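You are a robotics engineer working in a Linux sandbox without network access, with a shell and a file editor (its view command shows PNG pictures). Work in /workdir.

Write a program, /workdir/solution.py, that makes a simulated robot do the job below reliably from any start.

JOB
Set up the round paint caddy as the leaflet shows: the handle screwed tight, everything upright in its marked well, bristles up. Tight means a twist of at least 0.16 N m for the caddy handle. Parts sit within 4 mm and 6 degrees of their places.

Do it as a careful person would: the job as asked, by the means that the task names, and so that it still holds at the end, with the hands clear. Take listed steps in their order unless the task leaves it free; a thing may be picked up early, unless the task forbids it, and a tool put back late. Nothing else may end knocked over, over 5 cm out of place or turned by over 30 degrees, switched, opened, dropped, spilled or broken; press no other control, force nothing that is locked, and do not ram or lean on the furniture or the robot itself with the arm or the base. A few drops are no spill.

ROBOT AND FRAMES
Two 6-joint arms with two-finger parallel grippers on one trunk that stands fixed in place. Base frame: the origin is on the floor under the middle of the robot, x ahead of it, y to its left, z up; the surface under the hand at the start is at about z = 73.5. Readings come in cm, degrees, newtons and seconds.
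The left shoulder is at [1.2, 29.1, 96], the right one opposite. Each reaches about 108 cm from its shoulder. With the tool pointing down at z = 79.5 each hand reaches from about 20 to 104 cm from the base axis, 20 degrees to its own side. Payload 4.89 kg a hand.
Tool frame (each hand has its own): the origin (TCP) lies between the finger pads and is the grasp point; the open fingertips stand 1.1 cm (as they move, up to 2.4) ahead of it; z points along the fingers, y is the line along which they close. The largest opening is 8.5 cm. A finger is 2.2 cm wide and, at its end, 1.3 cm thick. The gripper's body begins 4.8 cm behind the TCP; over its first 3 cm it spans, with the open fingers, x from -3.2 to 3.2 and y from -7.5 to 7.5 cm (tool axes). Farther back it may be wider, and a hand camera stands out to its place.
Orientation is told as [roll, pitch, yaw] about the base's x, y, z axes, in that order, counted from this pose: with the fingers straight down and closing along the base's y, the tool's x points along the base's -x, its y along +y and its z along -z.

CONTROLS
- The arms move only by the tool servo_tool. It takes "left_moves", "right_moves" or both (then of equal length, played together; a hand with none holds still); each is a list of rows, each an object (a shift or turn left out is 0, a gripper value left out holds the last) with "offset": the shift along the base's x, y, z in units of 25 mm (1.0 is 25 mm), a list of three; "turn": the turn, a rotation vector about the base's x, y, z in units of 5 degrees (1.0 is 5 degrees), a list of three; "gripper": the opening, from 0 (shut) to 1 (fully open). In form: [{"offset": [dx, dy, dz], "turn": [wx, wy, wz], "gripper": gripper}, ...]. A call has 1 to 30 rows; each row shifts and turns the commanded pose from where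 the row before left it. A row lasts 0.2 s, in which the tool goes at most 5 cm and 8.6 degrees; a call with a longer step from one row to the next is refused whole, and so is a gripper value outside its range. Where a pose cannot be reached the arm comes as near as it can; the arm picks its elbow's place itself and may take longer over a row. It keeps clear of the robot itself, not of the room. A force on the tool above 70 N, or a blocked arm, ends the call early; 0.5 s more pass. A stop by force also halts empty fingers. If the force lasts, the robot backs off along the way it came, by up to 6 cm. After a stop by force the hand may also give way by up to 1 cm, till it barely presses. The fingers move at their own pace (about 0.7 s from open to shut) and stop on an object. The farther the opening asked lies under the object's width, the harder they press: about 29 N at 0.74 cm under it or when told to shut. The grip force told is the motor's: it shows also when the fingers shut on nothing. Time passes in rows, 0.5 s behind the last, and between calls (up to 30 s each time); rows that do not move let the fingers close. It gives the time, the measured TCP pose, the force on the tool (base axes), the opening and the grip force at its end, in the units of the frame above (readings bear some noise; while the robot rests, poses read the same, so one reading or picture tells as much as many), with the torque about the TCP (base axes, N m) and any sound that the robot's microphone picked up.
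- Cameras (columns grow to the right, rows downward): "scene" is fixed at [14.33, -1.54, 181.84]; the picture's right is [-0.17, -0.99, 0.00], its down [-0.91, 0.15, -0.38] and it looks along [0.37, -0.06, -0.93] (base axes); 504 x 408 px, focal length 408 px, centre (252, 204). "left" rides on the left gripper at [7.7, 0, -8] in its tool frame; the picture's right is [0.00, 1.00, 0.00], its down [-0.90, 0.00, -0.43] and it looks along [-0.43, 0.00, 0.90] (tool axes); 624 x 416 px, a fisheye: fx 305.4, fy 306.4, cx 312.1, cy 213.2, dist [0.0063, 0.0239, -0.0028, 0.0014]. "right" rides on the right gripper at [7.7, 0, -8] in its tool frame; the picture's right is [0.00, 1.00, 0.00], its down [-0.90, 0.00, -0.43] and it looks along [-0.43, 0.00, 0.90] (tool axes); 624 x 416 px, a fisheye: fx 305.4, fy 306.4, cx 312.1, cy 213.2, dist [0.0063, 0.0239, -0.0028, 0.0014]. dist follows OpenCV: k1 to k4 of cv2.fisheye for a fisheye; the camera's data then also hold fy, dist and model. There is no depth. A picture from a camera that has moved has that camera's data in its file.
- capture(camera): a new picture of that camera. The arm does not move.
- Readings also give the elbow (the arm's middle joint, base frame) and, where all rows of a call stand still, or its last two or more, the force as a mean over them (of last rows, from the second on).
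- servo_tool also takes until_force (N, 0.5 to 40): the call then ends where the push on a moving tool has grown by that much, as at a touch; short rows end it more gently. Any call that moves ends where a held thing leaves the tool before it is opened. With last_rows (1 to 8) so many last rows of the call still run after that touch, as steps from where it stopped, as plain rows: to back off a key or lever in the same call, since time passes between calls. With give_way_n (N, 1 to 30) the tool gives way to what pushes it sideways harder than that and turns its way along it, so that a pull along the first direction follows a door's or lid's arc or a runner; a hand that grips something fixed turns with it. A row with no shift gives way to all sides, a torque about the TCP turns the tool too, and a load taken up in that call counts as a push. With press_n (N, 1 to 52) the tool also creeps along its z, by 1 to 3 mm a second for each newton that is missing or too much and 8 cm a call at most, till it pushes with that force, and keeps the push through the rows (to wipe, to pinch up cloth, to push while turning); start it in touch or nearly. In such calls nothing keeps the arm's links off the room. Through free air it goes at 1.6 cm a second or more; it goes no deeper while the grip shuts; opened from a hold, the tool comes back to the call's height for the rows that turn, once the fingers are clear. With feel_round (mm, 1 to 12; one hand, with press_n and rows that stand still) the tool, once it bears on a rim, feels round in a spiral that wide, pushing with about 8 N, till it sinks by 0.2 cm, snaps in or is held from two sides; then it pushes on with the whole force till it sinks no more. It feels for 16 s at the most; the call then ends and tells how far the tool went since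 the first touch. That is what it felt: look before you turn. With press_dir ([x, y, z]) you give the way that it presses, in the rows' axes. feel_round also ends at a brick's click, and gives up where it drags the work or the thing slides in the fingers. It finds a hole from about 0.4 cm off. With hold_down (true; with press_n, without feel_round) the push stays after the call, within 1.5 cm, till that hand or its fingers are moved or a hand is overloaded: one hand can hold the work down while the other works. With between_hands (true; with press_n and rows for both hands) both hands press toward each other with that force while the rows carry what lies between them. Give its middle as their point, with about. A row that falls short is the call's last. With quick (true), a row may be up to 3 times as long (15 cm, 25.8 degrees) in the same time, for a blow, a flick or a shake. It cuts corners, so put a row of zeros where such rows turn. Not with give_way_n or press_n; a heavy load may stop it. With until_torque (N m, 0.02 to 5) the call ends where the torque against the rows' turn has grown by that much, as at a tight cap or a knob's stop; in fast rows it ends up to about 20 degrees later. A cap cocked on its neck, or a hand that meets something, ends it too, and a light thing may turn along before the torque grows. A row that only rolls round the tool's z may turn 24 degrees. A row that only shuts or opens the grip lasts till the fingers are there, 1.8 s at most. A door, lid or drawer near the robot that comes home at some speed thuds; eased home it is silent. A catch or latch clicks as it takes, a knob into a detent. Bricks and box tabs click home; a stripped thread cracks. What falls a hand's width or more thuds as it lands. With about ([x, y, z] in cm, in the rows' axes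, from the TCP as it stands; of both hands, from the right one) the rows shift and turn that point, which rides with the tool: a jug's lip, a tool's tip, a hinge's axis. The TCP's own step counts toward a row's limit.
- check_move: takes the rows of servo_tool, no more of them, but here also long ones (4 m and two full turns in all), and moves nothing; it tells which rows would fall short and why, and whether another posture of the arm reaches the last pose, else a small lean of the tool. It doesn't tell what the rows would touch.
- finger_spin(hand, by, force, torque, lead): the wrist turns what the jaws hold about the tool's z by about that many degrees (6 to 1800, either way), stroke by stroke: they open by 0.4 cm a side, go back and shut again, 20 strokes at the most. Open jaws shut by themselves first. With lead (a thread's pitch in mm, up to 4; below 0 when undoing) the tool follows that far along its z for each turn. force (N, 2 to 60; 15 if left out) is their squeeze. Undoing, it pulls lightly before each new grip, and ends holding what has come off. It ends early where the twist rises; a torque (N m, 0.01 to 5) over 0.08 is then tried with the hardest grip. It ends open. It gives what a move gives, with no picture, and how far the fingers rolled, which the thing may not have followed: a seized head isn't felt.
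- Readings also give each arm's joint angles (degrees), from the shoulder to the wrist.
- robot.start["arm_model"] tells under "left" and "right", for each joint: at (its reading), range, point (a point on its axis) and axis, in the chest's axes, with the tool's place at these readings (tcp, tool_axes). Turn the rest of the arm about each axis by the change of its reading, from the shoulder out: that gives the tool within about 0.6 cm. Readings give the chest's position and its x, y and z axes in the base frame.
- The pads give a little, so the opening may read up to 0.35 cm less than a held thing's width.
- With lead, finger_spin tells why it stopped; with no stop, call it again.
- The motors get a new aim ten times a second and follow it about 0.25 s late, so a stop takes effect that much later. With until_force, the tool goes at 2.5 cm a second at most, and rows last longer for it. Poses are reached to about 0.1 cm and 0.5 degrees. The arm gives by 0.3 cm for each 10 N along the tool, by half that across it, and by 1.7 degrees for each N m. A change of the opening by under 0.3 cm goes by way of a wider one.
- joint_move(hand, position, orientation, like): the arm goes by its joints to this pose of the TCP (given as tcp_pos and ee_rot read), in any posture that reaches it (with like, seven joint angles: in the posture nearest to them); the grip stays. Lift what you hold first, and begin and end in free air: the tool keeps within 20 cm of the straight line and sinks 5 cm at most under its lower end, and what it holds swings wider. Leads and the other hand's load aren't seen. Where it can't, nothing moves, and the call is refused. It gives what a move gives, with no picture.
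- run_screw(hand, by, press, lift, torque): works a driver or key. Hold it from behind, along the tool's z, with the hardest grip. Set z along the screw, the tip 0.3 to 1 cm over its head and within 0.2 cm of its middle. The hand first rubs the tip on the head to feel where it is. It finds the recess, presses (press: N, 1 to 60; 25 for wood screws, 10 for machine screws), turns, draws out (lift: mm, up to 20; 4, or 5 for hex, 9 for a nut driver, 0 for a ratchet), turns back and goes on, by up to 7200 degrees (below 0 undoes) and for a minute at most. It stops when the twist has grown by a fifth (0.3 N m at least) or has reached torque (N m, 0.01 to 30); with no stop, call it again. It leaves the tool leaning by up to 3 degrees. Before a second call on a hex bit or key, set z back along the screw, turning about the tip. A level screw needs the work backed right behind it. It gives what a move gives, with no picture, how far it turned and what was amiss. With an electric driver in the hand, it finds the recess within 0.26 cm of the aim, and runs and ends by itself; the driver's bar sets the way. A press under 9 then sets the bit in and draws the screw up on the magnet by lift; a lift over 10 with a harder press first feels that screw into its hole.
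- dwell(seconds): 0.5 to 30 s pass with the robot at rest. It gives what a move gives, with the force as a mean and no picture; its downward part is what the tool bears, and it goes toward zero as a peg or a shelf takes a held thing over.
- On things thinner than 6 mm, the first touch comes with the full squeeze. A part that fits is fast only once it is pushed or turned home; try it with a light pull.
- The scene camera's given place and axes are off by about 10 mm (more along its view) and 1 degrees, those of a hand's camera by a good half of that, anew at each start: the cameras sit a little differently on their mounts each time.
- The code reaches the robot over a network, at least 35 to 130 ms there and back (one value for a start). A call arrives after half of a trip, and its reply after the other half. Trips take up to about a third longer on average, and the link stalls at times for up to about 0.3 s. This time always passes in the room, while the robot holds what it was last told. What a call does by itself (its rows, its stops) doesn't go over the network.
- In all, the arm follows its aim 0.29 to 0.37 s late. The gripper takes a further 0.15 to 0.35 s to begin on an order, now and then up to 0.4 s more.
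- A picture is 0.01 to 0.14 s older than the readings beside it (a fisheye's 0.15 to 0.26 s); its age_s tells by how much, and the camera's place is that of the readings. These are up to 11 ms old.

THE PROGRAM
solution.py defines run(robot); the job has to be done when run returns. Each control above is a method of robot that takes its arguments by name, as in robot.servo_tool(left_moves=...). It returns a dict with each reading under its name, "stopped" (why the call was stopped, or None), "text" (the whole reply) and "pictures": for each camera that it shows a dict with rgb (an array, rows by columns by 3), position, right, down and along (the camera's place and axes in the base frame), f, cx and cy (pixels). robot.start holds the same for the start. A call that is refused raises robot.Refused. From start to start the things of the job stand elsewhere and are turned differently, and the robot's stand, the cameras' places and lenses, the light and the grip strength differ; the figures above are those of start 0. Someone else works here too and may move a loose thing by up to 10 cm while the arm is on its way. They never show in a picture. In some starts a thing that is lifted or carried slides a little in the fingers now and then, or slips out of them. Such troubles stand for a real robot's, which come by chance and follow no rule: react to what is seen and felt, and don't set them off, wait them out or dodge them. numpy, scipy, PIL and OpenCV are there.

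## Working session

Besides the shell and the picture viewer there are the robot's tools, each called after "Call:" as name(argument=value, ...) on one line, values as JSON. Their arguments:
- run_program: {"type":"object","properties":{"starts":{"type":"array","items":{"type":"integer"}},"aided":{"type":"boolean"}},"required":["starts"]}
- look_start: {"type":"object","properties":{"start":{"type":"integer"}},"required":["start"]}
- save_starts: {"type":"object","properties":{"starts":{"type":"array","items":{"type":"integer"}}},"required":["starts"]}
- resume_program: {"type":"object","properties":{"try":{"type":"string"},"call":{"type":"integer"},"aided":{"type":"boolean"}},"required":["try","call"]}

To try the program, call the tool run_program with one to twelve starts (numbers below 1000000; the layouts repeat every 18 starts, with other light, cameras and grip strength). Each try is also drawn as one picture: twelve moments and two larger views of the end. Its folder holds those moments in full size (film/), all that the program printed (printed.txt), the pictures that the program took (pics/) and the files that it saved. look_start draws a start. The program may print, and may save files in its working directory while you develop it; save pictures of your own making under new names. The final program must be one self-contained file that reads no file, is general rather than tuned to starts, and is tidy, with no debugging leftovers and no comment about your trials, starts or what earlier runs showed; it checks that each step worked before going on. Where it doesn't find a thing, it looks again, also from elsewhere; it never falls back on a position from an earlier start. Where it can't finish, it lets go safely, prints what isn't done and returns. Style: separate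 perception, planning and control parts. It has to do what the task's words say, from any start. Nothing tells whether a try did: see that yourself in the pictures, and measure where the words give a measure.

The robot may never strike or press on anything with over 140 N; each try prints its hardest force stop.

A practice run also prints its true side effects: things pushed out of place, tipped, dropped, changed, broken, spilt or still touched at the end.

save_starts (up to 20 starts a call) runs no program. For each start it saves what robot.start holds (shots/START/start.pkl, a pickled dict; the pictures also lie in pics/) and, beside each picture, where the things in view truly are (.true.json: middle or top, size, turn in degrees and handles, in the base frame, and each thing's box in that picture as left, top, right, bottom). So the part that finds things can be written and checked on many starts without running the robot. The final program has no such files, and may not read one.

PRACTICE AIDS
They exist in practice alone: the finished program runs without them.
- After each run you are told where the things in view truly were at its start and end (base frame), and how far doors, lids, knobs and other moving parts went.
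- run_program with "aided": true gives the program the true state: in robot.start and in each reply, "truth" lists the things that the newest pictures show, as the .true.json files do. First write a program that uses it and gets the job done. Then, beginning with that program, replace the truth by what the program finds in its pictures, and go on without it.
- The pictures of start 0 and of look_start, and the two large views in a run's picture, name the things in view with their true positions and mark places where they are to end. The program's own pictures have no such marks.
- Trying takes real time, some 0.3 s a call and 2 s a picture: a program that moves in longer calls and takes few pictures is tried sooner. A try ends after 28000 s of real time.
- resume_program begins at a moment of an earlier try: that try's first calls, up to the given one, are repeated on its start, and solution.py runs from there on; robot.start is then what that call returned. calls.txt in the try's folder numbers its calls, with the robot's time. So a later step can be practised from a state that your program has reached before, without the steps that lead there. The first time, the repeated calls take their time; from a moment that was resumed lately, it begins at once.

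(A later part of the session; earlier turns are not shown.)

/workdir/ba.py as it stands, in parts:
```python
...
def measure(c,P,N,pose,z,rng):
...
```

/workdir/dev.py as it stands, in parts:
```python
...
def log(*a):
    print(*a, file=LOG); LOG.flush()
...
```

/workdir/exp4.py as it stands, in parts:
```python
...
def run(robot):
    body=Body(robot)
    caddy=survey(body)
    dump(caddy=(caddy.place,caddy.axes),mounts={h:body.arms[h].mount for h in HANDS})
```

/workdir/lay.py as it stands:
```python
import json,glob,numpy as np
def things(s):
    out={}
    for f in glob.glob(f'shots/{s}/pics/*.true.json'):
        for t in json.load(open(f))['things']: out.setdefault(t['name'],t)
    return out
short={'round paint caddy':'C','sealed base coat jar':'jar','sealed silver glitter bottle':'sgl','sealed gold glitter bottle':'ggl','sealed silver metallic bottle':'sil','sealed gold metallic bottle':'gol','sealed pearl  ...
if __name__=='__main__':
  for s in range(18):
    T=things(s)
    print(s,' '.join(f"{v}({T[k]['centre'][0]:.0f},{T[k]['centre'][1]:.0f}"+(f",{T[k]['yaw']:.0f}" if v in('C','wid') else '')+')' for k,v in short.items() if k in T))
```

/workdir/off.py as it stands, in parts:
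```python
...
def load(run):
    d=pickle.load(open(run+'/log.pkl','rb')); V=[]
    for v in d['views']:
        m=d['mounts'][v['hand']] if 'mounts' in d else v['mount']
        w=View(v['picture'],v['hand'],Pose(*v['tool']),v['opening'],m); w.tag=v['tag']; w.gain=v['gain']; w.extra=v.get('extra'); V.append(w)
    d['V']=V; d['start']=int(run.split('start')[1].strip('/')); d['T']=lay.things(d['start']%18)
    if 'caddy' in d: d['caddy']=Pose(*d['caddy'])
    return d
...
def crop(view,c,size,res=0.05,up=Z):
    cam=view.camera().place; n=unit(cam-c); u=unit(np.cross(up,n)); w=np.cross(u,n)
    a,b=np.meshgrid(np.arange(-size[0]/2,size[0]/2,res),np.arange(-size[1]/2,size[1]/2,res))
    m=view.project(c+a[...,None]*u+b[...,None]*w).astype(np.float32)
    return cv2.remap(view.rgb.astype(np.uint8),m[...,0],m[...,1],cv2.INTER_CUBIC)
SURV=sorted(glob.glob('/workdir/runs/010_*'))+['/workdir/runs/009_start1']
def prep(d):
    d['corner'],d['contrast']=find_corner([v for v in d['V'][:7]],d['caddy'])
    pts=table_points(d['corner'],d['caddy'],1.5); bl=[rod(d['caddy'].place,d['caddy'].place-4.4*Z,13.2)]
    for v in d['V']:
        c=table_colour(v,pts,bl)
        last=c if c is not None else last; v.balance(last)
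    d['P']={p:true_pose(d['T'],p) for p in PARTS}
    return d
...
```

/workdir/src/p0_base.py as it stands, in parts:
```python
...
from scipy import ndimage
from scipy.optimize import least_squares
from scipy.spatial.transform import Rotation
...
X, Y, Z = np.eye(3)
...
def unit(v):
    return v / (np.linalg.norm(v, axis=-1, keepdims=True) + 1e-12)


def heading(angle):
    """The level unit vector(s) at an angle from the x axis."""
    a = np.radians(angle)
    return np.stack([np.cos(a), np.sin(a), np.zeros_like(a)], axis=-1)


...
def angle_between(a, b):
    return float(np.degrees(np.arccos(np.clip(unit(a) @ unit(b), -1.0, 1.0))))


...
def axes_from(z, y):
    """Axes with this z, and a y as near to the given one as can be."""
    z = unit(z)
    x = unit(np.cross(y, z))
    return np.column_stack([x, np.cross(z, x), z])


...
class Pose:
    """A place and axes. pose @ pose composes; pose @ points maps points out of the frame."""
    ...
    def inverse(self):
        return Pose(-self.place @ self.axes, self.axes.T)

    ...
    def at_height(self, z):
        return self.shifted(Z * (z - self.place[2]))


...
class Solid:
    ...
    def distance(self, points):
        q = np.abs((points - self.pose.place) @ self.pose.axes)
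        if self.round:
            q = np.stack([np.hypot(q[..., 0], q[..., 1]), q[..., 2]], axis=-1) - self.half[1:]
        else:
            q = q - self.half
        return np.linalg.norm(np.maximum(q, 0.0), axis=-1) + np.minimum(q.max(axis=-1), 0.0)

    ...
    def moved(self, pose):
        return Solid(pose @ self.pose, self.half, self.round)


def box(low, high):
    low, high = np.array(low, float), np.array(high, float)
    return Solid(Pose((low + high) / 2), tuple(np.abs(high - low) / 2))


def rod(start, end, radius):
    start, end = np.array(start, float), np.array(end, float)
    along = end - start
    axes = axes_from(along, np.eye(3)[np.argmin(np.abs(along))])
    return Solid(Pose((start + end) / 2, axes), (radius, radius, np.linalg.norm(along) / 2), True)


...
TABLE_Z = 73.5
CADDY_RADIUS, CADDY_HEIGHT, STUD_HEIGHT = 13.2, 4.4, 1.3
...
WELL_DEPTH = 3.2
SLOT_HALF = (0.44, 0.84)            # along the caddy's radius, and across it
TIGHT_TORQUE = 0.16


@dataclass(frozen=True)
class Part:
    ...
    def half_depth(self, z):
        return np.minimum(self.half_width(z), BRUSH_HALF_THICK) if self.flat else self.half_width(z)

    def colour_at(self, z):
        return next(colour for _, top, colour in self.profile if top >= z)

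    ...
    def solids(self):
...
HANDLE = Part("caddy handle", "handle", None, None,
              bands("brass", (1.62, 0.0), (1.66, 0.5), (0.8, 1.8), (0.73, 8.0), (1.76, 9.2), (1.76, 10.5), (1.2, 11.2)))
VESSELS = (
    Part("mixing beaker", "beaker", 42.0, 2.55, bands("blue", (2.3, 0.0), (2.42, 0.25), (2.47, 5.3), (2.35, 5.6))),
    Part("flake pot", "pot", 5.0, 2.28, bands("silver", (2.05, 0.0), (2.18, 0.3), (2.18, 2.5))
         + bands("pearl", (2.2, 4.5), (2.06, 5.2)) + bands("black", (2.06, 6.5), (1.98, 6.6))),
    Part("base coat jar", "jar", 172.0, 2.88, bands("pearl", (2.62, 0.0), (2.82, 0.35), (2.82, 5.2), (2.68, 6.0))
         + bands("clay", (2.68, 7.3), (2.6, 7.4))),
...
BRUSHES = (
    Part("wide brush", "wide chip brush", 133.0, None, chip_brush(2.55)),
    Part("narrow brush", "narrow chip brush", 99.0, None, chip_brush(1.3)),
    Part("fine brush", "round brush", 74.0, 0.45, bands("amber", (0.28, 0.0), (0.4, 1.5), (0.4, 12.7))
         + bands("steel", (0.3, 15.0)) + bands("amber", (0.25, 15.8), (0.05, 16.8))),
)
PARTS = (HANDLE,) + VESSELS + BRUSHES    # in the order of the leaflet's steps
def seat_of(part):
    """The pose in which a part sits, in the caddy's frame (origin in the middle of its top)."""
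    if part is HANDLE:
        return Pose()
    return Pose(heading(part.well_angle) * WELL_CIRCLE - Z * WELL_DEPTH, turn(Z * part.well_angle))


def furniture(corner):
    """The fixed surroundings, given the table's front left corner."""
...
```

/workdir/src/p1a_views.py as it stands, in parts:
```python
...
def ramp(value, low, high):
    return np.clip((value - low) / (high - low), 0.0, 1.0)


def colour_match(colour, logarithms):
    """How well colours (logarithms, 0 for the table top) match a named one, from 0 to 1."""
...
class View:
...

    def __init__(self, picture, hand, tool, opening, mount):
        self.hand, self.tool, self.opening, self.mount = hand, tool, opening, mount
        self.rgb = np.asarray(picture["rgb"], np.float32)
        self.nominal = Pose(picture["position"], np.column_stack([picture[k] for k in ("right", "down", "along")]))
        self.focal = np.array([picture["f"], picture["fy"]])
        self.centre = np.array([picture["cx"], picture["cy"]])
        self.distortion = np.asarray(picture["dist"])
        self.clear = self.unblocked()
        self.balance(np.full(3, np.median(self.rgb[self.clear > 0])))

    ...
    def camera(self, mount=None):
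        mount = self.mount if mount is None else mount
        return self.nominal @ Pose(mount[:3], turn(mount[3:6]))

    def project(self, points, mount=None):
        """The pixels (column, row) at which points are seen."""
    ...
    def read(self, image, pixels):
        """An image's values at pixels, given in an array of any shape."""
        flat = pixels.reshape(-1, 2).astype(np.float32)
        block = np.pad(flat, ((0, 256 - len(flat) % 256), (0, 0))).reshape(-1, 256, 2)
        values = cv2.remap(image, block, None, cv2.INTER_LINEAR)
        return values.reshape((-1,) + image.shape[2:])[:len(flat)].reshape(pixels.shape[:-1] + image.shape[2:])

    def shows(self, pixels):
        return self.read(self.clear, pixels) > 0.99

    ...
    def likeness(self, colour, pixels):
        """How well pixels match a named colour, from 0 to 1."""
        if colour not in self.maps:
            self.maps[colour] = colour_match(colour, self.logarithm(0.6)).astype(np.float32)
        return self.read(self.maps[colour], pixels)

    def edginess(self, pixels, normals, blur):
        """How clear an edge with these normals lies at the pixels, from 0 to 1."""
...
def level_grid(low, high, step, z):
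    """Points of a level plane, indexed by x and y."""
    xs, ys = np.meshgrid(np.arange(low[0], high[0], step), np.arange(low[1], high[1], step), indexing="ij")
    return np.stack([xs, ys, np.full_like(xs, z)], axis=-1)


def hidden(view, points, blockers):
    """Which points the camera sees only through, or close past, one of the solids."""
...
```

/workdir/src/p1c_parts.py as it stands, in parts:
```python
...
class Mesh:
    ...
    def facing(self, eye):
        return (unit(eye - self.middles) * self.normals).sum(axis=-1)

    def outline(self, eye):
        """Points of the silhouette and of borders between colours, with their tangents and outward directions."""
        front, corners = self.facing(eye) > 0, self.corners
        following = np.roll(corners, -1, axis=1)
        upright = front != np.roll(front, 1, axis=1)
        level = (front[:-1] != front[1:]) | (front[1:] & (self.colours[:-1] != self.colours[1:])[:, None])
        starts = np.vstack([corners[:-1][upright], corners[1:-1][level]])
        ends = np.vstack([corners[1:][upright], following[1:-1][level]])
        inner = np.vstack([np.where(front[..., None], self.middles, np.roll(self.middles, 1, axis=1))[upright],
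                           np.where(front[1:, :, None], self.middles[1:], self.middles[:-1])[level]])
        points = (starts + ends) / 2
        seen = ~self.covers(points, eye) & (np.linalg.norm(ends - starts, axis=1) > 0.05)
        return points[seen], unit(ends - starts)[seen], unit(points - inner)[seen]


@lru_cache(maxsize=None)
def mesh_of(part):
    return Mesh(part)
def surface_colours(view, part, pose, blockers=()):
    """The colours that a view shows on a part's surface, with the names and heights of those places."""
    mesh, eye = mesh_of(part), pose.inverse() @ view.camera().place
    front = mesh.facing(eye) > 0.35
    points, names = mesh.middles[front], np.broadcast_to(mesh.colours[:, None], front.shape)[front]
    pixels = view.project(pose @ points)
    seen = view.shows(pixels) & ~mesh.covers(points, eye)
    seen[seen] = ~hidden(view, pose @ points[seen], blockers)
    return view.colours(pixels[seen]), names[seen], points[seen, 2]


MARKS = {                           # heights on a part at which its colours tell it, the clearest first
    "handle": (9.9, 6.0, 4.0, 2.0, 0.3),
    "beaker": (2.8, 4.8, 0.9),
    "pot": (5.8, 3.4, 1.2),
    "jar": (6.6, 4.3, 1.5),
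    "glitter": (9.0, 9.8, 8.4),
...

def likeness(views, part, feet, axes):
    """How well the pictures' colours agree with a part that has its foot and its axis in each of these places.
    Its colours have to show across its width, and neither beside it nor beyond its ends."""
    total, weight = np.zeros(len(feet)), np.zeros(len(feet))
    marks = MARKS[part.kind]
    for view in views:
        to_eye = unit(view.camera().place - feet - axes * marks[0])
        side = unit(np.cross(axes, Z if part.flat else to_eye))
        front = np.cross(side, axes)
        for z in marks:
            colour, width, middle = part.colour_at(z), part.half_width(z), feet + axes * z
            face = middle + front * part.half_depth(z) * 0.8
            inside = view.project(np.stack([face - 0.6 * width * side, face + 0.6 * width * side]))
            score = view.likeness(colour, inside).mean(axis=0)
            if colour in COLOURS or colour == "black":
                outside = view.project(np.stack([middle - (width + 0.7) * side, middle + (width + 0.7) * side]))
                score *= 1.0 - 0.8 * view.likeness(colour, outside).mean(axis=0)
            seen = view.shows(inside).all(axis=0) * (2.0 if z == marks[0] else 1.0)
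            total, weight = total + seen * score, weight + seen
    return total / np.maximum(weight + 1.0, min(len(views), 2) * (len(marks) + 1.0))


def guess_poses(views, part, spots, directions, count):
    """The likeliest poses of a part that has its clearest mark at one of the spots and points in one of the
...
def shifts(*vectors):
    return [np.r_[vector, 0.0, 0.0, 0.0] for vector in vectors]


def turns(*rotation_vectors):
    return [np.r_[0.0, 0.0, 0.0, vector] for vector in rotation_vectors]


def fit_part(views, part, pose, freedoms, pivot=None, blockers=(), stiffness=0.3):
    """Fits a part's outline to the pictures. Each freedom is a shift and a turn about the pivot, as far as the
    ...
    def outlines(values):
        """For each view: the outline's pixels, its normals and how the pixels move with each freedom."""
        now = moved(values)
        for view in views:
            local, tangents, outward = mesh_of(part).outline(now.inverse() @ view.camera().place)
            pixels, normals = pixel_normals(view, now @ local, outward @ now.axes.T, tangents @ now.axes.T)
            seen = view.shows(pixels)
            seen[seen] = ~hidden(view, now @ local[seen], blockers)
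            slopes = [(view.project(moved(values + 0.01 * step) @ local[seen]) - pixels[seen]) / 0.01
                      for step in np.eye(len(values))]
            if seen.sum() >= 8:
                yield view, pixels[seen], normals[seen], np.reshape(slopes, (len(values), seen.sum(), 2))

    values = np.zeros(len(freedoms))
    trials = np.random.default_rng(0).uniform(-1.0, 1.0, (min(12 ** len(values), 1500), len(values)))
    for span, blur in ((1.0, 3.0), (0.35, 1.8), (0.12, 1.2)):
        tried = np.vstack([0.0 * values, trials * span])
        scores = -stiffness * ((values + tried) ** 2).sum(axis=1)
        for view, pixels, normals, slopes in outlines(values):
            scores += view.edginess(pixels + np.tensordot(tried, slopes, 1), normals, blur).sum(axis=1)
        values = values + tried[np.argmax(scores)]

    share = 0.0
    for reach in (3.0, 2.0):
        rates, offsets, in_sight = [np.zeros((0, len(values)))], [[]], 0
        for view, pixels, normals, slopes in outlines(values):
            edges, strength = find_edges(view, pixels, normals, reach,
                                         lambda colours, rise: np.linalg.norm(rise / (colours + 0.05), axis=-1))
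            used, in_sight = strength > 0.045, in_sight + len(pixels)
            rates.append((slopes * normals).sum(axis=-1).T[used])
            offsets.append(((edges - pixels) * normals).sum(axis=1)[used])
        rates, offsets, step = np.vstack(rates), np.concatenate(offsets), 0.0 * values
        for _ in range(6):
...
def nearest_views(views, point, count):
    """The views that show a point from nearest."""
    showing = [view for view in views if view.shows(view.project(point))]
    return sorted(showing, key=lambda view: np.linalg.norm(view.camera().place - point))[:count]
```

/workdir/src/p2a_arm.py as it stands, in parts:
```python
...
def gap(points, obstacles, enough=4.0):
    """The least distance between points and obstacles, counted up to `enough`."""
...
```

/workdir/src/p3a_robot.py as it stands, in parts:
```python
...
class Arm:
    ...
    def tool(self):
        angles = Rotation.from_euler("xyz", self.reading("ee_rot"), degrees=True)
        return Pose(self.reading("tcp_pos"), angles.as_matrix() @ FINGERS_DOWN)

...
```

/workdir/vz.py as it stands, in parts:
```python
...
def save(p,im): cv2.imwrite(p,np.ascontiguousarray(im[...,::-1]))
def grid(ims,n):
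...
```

```bash
cd /workdir
python3 - <<'E'
s=open('src/p1c_parts.py').read()
s=s.replace('''def likeness(views, part, feet, axes):''','''def likeness(views, part, feet, axes, blockers=()):''')
s=s.replace('''            seen = view.shows(inside).all(axis=0) * (2.0 if z == marks[0] else 1.0)
''','''            seen = (view.shows(inside).all(axis=0) & ~hidden(view, face, blockers)) * (2.0 if z == marks[0] else 1.0)
''')
s=s.replace('''    return total / np.maximum(weight + 1.0, min(len(views), 2) * (len(marks) + 1.0))''','''    return total / np.maximum(weight + 1.0, min(len(views), 2) * (len(marks) + 1.0) * (0.5 if blockers else 1.0))''')
s=s.replace('''    trials = np.random.default_rng(0).uniform(-1.0, 1.0, (min(12 ** len(values), 1500), len(values)))
    for span, blur in ((1.0, 3.0), (0.35, 1.8), (0.12, 1.2)):
        tried = np.vstack([0.0 * values, trials * span])
        scores = -stiffness * ((values + tried) ** 2).sum(axis=1)
        for view, pixels, normals, slopes in outlines(values):
            scores += view.edginess(pixels + np.tensordot(tried, slopes, 1), normals, blur).sum(axis=1)
        values = values + tried[np.argmax(scores)]
''','''    for span, blur in ((1.0, 3.0), (0.35, 1.8), (0.12, 1.2)):
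        seen_outlines = list(outlines(values))
        travel = np.max([np.abs(slopes).max(axis=(1, 2)) for *_, slopes in seen_outlines] + [0.0 * values], axis=0)
        count = int(np.clip(np.prod(2.0 + 2.0 * span * travel / blur), 50, 5000))
        tried = np.vstack([0.0 * values, np.random.default_rng(0).uniform(-span, span, (count, len(values)))])
        scores = -stiffness * ((values + tried) ** 2).sum(axis=1)
        for view, pixels, normals, slopes in seen_outlines:
            scores += view.edginess(pixels + np.tensordot(tried, slopes, 1), normals, blur).sum(axis=1)
        values = values + tried[np.argmax(scores)]
''')
s=s.replace('''            seen[seen] = ~hidden(view, now @ local[seen], blockers)
            slopes''','''            seen[seen] = ~hidden(view, now @ local[seen], [*blockers, *view.other_hand])
            slopes''')
s+='''

def upright(pose):
    return pose.z[2] > 0.97


def examine(views, part, guess, blockers, slack=1.0):
    """Refines the pose of a part that stands or lies somewhere. Gives the pose and how well the pictures bear
    it out, from 0 to 1. From a single picture, the part's height and slope are taken as they are."""
    views = nearest_views(views, guess @ (Z * part.height / 2), 4)
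    freedoms = shifts(X * slack, Y * slack)
    if not upright(guess):
        freedoms += turns(Z * 6.0 * slack)
    pose, share = fit_part(views, part, guess, freedoms, blockers=blockers)
    if len(views) > 1 and not upright(guess) and share > 0.3:
        level = unit(np.cross(pose.z, Z))
        freedoms = shifts(0.5 * X, 0.5 * Y, 0.8 * Z) + turns(2.0 * Z, 7.0 * level) + turns(15.0 * pose.z) * part.flat
        sloping, sloping_share = fit_part(views, part, pose, freedoms, blockers=blockers)
        if sloping_share > share + 0.06:
            pose, share = sloping, sloping_share
    return pose, share * float(likeness(views, part, pose.place[None], pose.z[None], blockers)[0])


def wrong_paint(views, part, pose, blockers):
    """How badly a bottle's body fits the paint that this part holds, from 0 to 1. Pearl is warmer than silver,
    and paler when set against the cap, which has the same light."""
    if part.kind not in ("glitter", "metallic"):
        return 0.0
    golds, pearls = [], []
    for view in nearest_views(views, pose @ (Z * 5.0), 5):
        colours, heights = surface_colours(view, part, pose, blockers)
        body, cap = (np.log(colours[(heights > low) & (heights < high)] + 0.05) for low, high in ((2, 7), (8.2, 10)))
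        grey = body[colour_match("silver", body) > 0.5]
        if len(body) >= 15:
            golds.append(colour_match("gold", body).mean())
        if len(grey) >= 15 and len(cap) >= 5:
            pearls.append(np.median(grey.mean(axis=1)) - np.median(cap[:, 0]) + 2.5 * np.median(grey[:, 0] - grey[:, 2]))
    gold = ramp(np.mean(golds), 0.05, 0.5) if golds else 0.5
    pearl = ramp(np.mean(pearls), -0.67, 0.33) if pearls else 0.5
    if part.kind == "glitter":
        pearl = 0.0
    return float(1.0 - {"gold": gold, "pearl": (1 - gold) * pearl, "silver": (1 - gold) * (1 - pearl)}[part.colour_at(3.0)])
'''
s=s.replace('''    """The colours that a view shows on a part's surface, with the names and heights of those places."""''','''    """The colours that a view shows on a part's surface, with the heights of those places on the part."""''')
s=s.replace('''    front = mesh.facing(eye) > 0.35
    points, names = mesh.middles[front], np.broadcast_to(mesh.colours[:, None], front.shape)[front]
''','''    points = mesh.middles[mesh.facing(eye) > 0.35]
''')
s=s.replace("names[seen], points[seen, 2]","points[seen, 2]")
open('src/p1c_parts.py','w').write(s)
s=open('src/p1a_views.py').read()
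s=s.replace('''    def __init__(self, picture, hand, tool, opening, mount):
        self.hand, self.tool, self.opening, self.mount = hand, tool, opening, mount
''','''    def __init__(self, picture, hand, tool, opening, mount, other_hand=()):
        self.hand, self.tool, self.opening, self.mount, self.other_hand = hand, tool, opening, mount, other_hand
''')
open('src/p1a_views.py','w').write(s)
E
cat > src/p1d_scene.py <<'E'


# ======================================================================================
# Perception: what is where
# ======================================================================================

BELIEVABLE = 0.33                   # the least that pictures have to bear out of a part


class Scene:
    """What is known of the table and the things on it."""

    def __init__(self, corner, caddy):
        self.corner, self.caddy = corner, caddy
        self.loose = {}             # part: the pose in which it was last seen
        self.seated = set()
        self.missing = set(PARTS)   # not seen yet, or not found again where they were
        self.rails = []             # of the brush rest

    def pose_of(self, part):
        return self.caddy @ seat_of(part) if part in self.seated else self.loose[part]

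    def note(self, part, pose):
        self.loose[part] = pose
        self.missing.discard(part)
        self.seated.discard(part)

    def note_seated(self, part):
        self.forget(part)
        self.seated.add(part)

    def forget(self, part):
        self.loose.pop(part, None)
        self.missing.discard(part)
        self.seated.discard(part)

    def note_rest(self):
        """The rest's two rails run across under the brushes as they first lie."""
        for part in set(BRUSHES) & set(self.loose):
            pose = Pose(self.loose[part].place, axes_from(Z, self.loose[part].z)).at_height(TABLE_Z)
            self.rails += [box((-4.5, y - 0.5, 0.0), (4.5, y + 0.5, REST_HEIGHT)).moved(pose) for y in RAILS]

    def table(self):
        return furniture(self.corner)[0]

    def supports(self):
        """What parts may rest on, besides the table."""
        return [rod(self.caddy.place, self.caddy.place - Z * CADDY_HEIGHT, CADDY_RADIUS)] + self.rails

    def parts(self, but=()):
        known = [part for part in PARTS if part not in but and (part in self.seated or part in self.loose)]
        return [solid.moved(self.pose_of(part)) for part in known for solid in part.solids()]

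    def things(self, but=()):
        stud = rod(self.caddy.place, self.caddy.place + Z * STUD_HEIGHT, 0.5)
        return furniture(self.corner)[1:] + self.parts(but) + [stud] * (HANDLE not in but)

    def blockers(self, but=()):
        """What may hide a part from a camera."""
        return self.supports()[:1] + furniture(self.corner)[2:5] + self.parts({*but, *self.missing})

    def empty_wells(self):
        return [part for part in PARTS[1:] if part not in self.seated]


def stances(scene, part, near):
    """The ways in which a part may rest, the most usual first: spots for its clearest mark, and directions.
    It is sought leaning only around the place `near`."""
    mark, depth = MARKS[part.kind][0], float(part.half_depth(part.height / 2) if part.is_brush else part.radius)
    flat_ground = scene.corner @ level_grid((0.0, -112.0), (44.0, 0.0), 0.45, 0.0).reshape(-1, 3)
    on_caddy = np.linalg.norm((flat_ground - scene.caddy.place)[:, :2], axis=1) < CADDY_RADIUS
    ground = flat_ground + Z * CADDY_HEIGHT * on_caddy[:, None]
    wells = np.array([scene.caddy @ seat_of(other).place for other in PARTS if other not in scene.seated])
    level = heading(np.arange(0, 360, 5.0 if part.is_brush else 10.0))
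    standing = (np.vstack([ground, wells]) + Z * mark, Z[None])
    lying = (ground + Z * depth, level)
    yield from ((flat_ground + Z * (REST_HEIGHT + depth), level), lying) if part.is_brush else (standing, lying)
    if part.is_brush:
        yield wells + Z * mark, Z[None]
    if near is not None:
        around = flat_ground[np.linalg.norm((flat_ground - near)[:, :2], axis=1) < 22.0][::2]
        slopes = np.radians([-50.0, -36.0, -24.0, -12.0, 12.0, 24.0, 36.0, 50.0, 64.0, 77.0])
        yield (np.vstack([around + Z * z for z in np.arange(1.0, 13.0, 1.0)]),
               np.vstack([heading(np.arange(0, 360, 9.0 / np.cos(a))) * np.cos(a) + Z * np.sin(a) for a in slopes]))


def axis_points(part, pose):
    return pose @ (Z * np.linspace(0.5, part.height - 0.5, 12)[:, None])


def sightings(scene, views, kin, near):
    """Poses at which the views show parts of one kind in places that nothing else fills, with their qualities."""
    part, found = kin[0], []
    filled = furniture(scene.corner) + scene.parts(scene.missing)
    for spots, directions in stances(scene, part, near):
        for solid in filled:
            spots = spots[solid.distance(spots) > 0.2]
        for guess in guess_poses(views, part, spots, directions, len(kin) + 4):
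            pose, quality = examine(views, part, guess, scene.blockers())
            if quality > BELIEVABLE and gap(axis_points(part, pose), filled) > 0.1:
                found.append((quality, part, pose))
        if sum(quality > BELIEVABLE + 0.1 for quality, _, _ in apart(found)) >= len(kin):
            break
    return found


def apart(found):
    """The best of sightings that overlap."""
    kept, filled = [], []
    for quality, part, pose in sorted(found, key=lambda sighting: -sighting[0]):
        if gap(axis_points(part, pose), filled) > 0.1:
            kept.append((quality, part, pose))
            filled += [solid.moved(pose) for solid in part.solids()]
    return kept


def find_missing(scene, views, near=None):
    """Seeks the missing parts in the views, and notes those that it finds."""
    kinds = {}
    for part in PARTS:
        if part in scene.missing:
            kinds.setdefault(part.kind, []).append(part)
    found = apart([sighting for kin in kinds.values() for sighting in sightings(scene, views, kin, near)])
    for kind, kin in kinds.items():
        poses = [pose for _, part, pose in found if part.kind == kind][:len(kin)]
        misfit = np.array([[wrong_paint(views, part, pose, scene.blockers()) for part in kin] for pose in poses])
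        for row, column in zip(*linear_sum_assignment(misfit.reshape(len(poses), len(kin)))):
            if misfit[row, column] < (0.9 if len(poses) == len(kin) else 0.4):
                scene.note(kin[column], poses[row])


def in_plain_sight(scene, view, part):
    points = axis_points(part, scene.pose_of(part))
    seen = view.shows(view.project(points)) & ~hidden(view, points, scene.blockers([part]))
    return seen.mean() > 0.6 and seen[-3] and np.linalg.norm(points[5] - view.camera().place) < 48.0


def recheck(scene, views):
    """Refits the loose parts that the views show; those that are gone become missing."""
    for part in PARTS:
        if part in scene.loose:
            showing = [view for view in views if in_plain_sight(scene, view, part)]
            if showing:
                pose, quality = examine(showing, part, scene.loose[part], scene.blockers([part]))
                if quality > BELIEVABLE - 0.08:
                    scene.note(part, pose)
                else:
                    scene.missing.add(part)


def seat_error(scene, views, part):
    """How far a part is from its seat, and how far it leans; None if the pictures don't show it there."""
    seat, blockers = scene.caddy @ seat_of(part), scene.blockers([part])
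    views = nearest_views(views, seat @ (Z * part.height * 0.7), 3)
    freedoms = shifts(Z * 1.0) + turns(5.0 * X, 5.0 * Y) * part.is_brush + shifts(0.3 * X, 0.3 * Y) * (len(views) > 1)
    pose, share = fit_part(views, part, seat, freedoms, seat.place + Z * WELL_DEPTH / 2, blockers)
    if share * likeness(views, part, pose.place[None], pose.z[None], blockers)[0] < 0.2:
        return None
    return float(np.linalg.norm((pose.place - seat.place))), angle_between(pose.z, Z)


def fit_held(views, part, tool, held, slack, blockers=()):
    """Refits a part that is between the pads, where it can slide and swing about the line along which they close.
    `held` is its pose in the tool's frame; `slack` tells how far it may be off across and along the fingers, and
    how far it may have swung. Gives its new pose in that frame and the share of its outline that fits."""
    freedoms = shifts(tool.x * slack[0], tool.z * slack[1]) + turns(tool.y * slack[2])
    pose, share = fit_part(views, part, tool @ held, freedoms, tool.place, blockers)
    return tool.inverse() @ pose, share


def picture_shift(view, part, held, other):
    """By how many pixels two poses of a held part differ in the holding hand's picture."""
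    points = axis_points(part, Pose())
    pixels, other_pixels = (view.project(view.tool @ pose @ points) for pose in (held, other))
    seen = view.shows(pixels)
    return float(np.linalg.norm(pixels - other_pixels, axis=1)[seen].max(initial=0.0))
E
python3 - <<'E'
s=open('/workdir/src/p0_base.py').read()
s=s.replace("from scipy.optimize import least_squares","from scipy.optimize import least_squares, linear_sum_assignment")
s=s.replace("TIGHT_TORQUE = 0.16\n","TIGHT_TORQUE = 0.16\nREST_HEIGHT, RAILS = 1.2, (2.8, 11.9)      # the rails' places along the brushes on them\n")
s=s.replace('''box((-1.0''','''box((-1.0''')
open('/workdir/src/p0_base.py','w').write(s)
E
cat > t.py <<'E'
exec(open('off.py').read())
import time
from multiprocessing import Pool
def f(r):
    cv2.setNumThreads(1); t=time.time()
    d=prep(load(r)); V=d['V'][:13]
    sc=Scene(d['corner'],d['caddy']); find_missing(sc,V); t1=time.time()-t; recheck(sc,V)
    return f"{d['start']} {t1:.0f} {time.time()-t:.0f}s "+' '.join('MISS' if p in sc.missing else f"{np.linalg.norm(sc.loose[p].place-d['P'][p].place):.2f}" for p in PARTS)+' | '+' '.join(f"{wrong_paint(V,p,d['P'][p],sc.blockers([p])):.2f}" for p in VESSELS[3:])+' | '+' '.join(f"{sc.loose[p].place[2]:.2f},{sc.loose[p].z[2]:.2f}" for p in BRUSHES if p in sc.loose)
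print('\n'.join(Pool(2).map(f,SURV)))
E
time OMP_NUM_THREADS=1 python3 t.py
```

```text
108 34 37s 0.08 0.19 0.13 0.06 0.06 0.09 0.03 0.08 0.10 0.21 0.10 0.11 | 0.00 0.00 0.48 0.00 0.24 | 74.91,0.02 75.20,0.01 75.10,0.00
110 28 31s 0.07 0.06 0.11 0.07 0.10 0.12 0.13 0.05 0.11 0.11 0.31 0.25 | 0.00 0.00 0.15 0.00 0.29 | 75.12,0.00 75.08,0.03 75.10,0.00
112 33 36s 0.12 0.12 0.09 0.06 0.03 0.06 0.14 0.09 0.08 0.35 0.43 0.26 | 0.00 0.00 0.17 0.00 0.25 | 74.93,0.01 75.48,-0.00 75.10,0.00
114 28 31s 0.10 0.15 0.06 0.12 0.06 0.08 0.09 0.05 0.16 0.07 0.49 0.19 | 0.00 0.00 0.37 0.00 0.26 | 75.12,0.00 75.55,-0.01 75.10,0.00
115 30 34s 0.11 0.14 0.08 0.14 0.07 0.08 0.11 0.11 0.02 0.16 0.37 0.16 | 0.00 0.00 0.24 0.00 0.24 | 75.12,0.00 75.18,0.02 75.10,0.00
117 35 39s 0.10 0.17 0.10 0.10 0.06 0.09 0.06 0.07 0.10 0.30 0.51 0.15 | 0.00 0.00 0.40 0.00 0.36 | 74.90,0.03 74.85,0.01 75.10,0.00
118 30 34s 0.11 0.10 0.06 0.11 0.12 0.06 0.05 0.04 0.11 0.24 0.25 0.25 | 0.00 0.00 0.28 0.00 0.38 | 74.95,0.03 75.10,0.02 75.10,0.00
119 33 38s 0.12 0.08 0.04 0.06 0.02 0.02 0.08 0.07 0.03 0.10 0.20 0.17 | 0.00 0.00 0.41 0.00 0.28 | 75.12,0.00 75.12,0.00 75.10,0.00
120 36 40s 0.06 0.09 0.07 0.01 0.04 0.01 0.02 0.10 0.07 0.26 0.45 0.13 | 0.00 0.00 0.41 0.00 0.31 | 74.89,0.01 75.53,-0.01 75.10,0.00
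121 39 42s 0.04 0.08 0.04 0.08 0.04 0.05 0.10 0.07 0.05 0.50 0.47 0.18 | 0.00 0.00 0.20 0.00 0.35 | 75.59,-0.01 75.56,-0.02 75.10,0.00
123 36 40s 0.12 0.03 0.10 0.09 0.13 0.14 0.15 0.05 0.11 0.11 0.24 0.26 | 0.00 0.00 0.32 0.00 0.49 | 75.12,0.00 75.23,0.02 75.10,0.00
124 44 47s 0.04 0.04 0.03 0.05 0.01 0.03 0.02 0.04 0.09 0.05 0.07 1.31 | 0.00 0.00 0.45 0.00 0.31 | 75.12,0.00 75.12,0.00 73.96,0.02
1 31 34s 0.14 0.15 0.05 0.03 0.13 0.07 0.04 0.06 0.11 0.05 0.46 0.17 | 0.00 0.00 0.28 0.00 0.26 | 75.12,0.00 75.55,-0.02 75.10,0.00
real	4m18.595s
user	7m53.247s
sys	0m9.083s
```

```bash
cd /workdir && python3 - <<'E'
s=open('src/p1c_parts.py').read()
s=s.replace('''        """Points of the silhouette and of borders between colours, with their tangents and outward directions."""''','''        """Points of the silhouette, of sharp edges and of borders between colours, with their tangents and
        outward directions."""''')
s=s.replace('''        upright = front != np.roll(front, 1, axis=1)
''','''        sharp = (self.normals * np.roll(self.normals, 1, axis=1)).sum(axis=-1) < 0.3
        upright = (front != np.roll(front, 1, axis=1)) | (front & sharp)
''')
s=s.replace("upright","lengthwise",5) if False else s
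a=s.index('    def outline'); b=s.index('@lru_cache(maxsize=None)\ndef mesh_of')
s=s[:a]+s[a:b].replace('upright','along')+s[b:]
s=s.replace("share + 0.06","share + 0.1")
open('src/p1c_parts.py','w').write(s)
E
cat > t2.py <<'E'
exec(open('off.py').read())
import cProfile,pstats
d=prep(load('runs/010_start124')); V=d['V'][:13]
sc=Scene(d['corner'],d['caddy']); cProfile.run('find_missing(sc,V)','v/prof'); pstats.Stats('v/prof').sort_stats('tottime').print_stats(9)
ims=[]
for p in BRUSHES:
    print(p.name,examine(V,p,d['P'][p],sc.blockers([p]))[1],sc.loose[p].place-d['P'][p].place)
for v in nearest_views(V,d['P'][p]@(Z*8),6): ims.append(crop(v,d['P'][p]@(Z*8),(12,22),.05,d['P'][p].z)); print(v.hand,v.tag,likeness([v],p,d['P'][p].place[None],d['P'][p].z[None]))
vz.save('v/a.png',vz.grid(ims,6))
E
OMP_NUM_THREADS=1 python3 t2.py | grep -v '^$' | cut -c1-130
```

```text
Mon Dec 21 12:00:48 2026    v/prof
         3694193 function calls (3666805 primitive calls) in 46.165 seconds
   Ordered by: internal time
   List reduced from 310 to 9 due to restriction <9>
   ncalls  tottime  percall  cumtime  percall filename:lineno(function)
    14468   11.396    0.001   14.549    0.001 src:349(project)
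    96894    6.492    0.000    6.492    0.000 {method 'reduce' of 'numpy.ufunc' objects}
     9899    2.489    0.000    2.489    0.000 {remap}
       71    2.298    0.032   26.819    0.378 src:657(likeness)
     3427    1.276    0.000    6.905    0.002 src:407(hidden)
      921    1.255    0.001    5.135    0.006 src:390(edginess)
      221    1.062    0.005    1.780    0.008 src:381(logarithm)
      686    1.039    0.002    1.132    0.002 src:310(ramp)
wide brush 0.5729742871873686 [ 0.01  0.13 -0.07]
narrow brush 0.6877451556085349 [-0.15  0.09  0.02]
fine brush 0.40131586519988266 [ 0.85 -0.47 -1.11]
left calib [0.33]
right calib [0.52]
left calib [0.69]
right calib [0.69]
right survey [0.83]
left calib [0.8]
```

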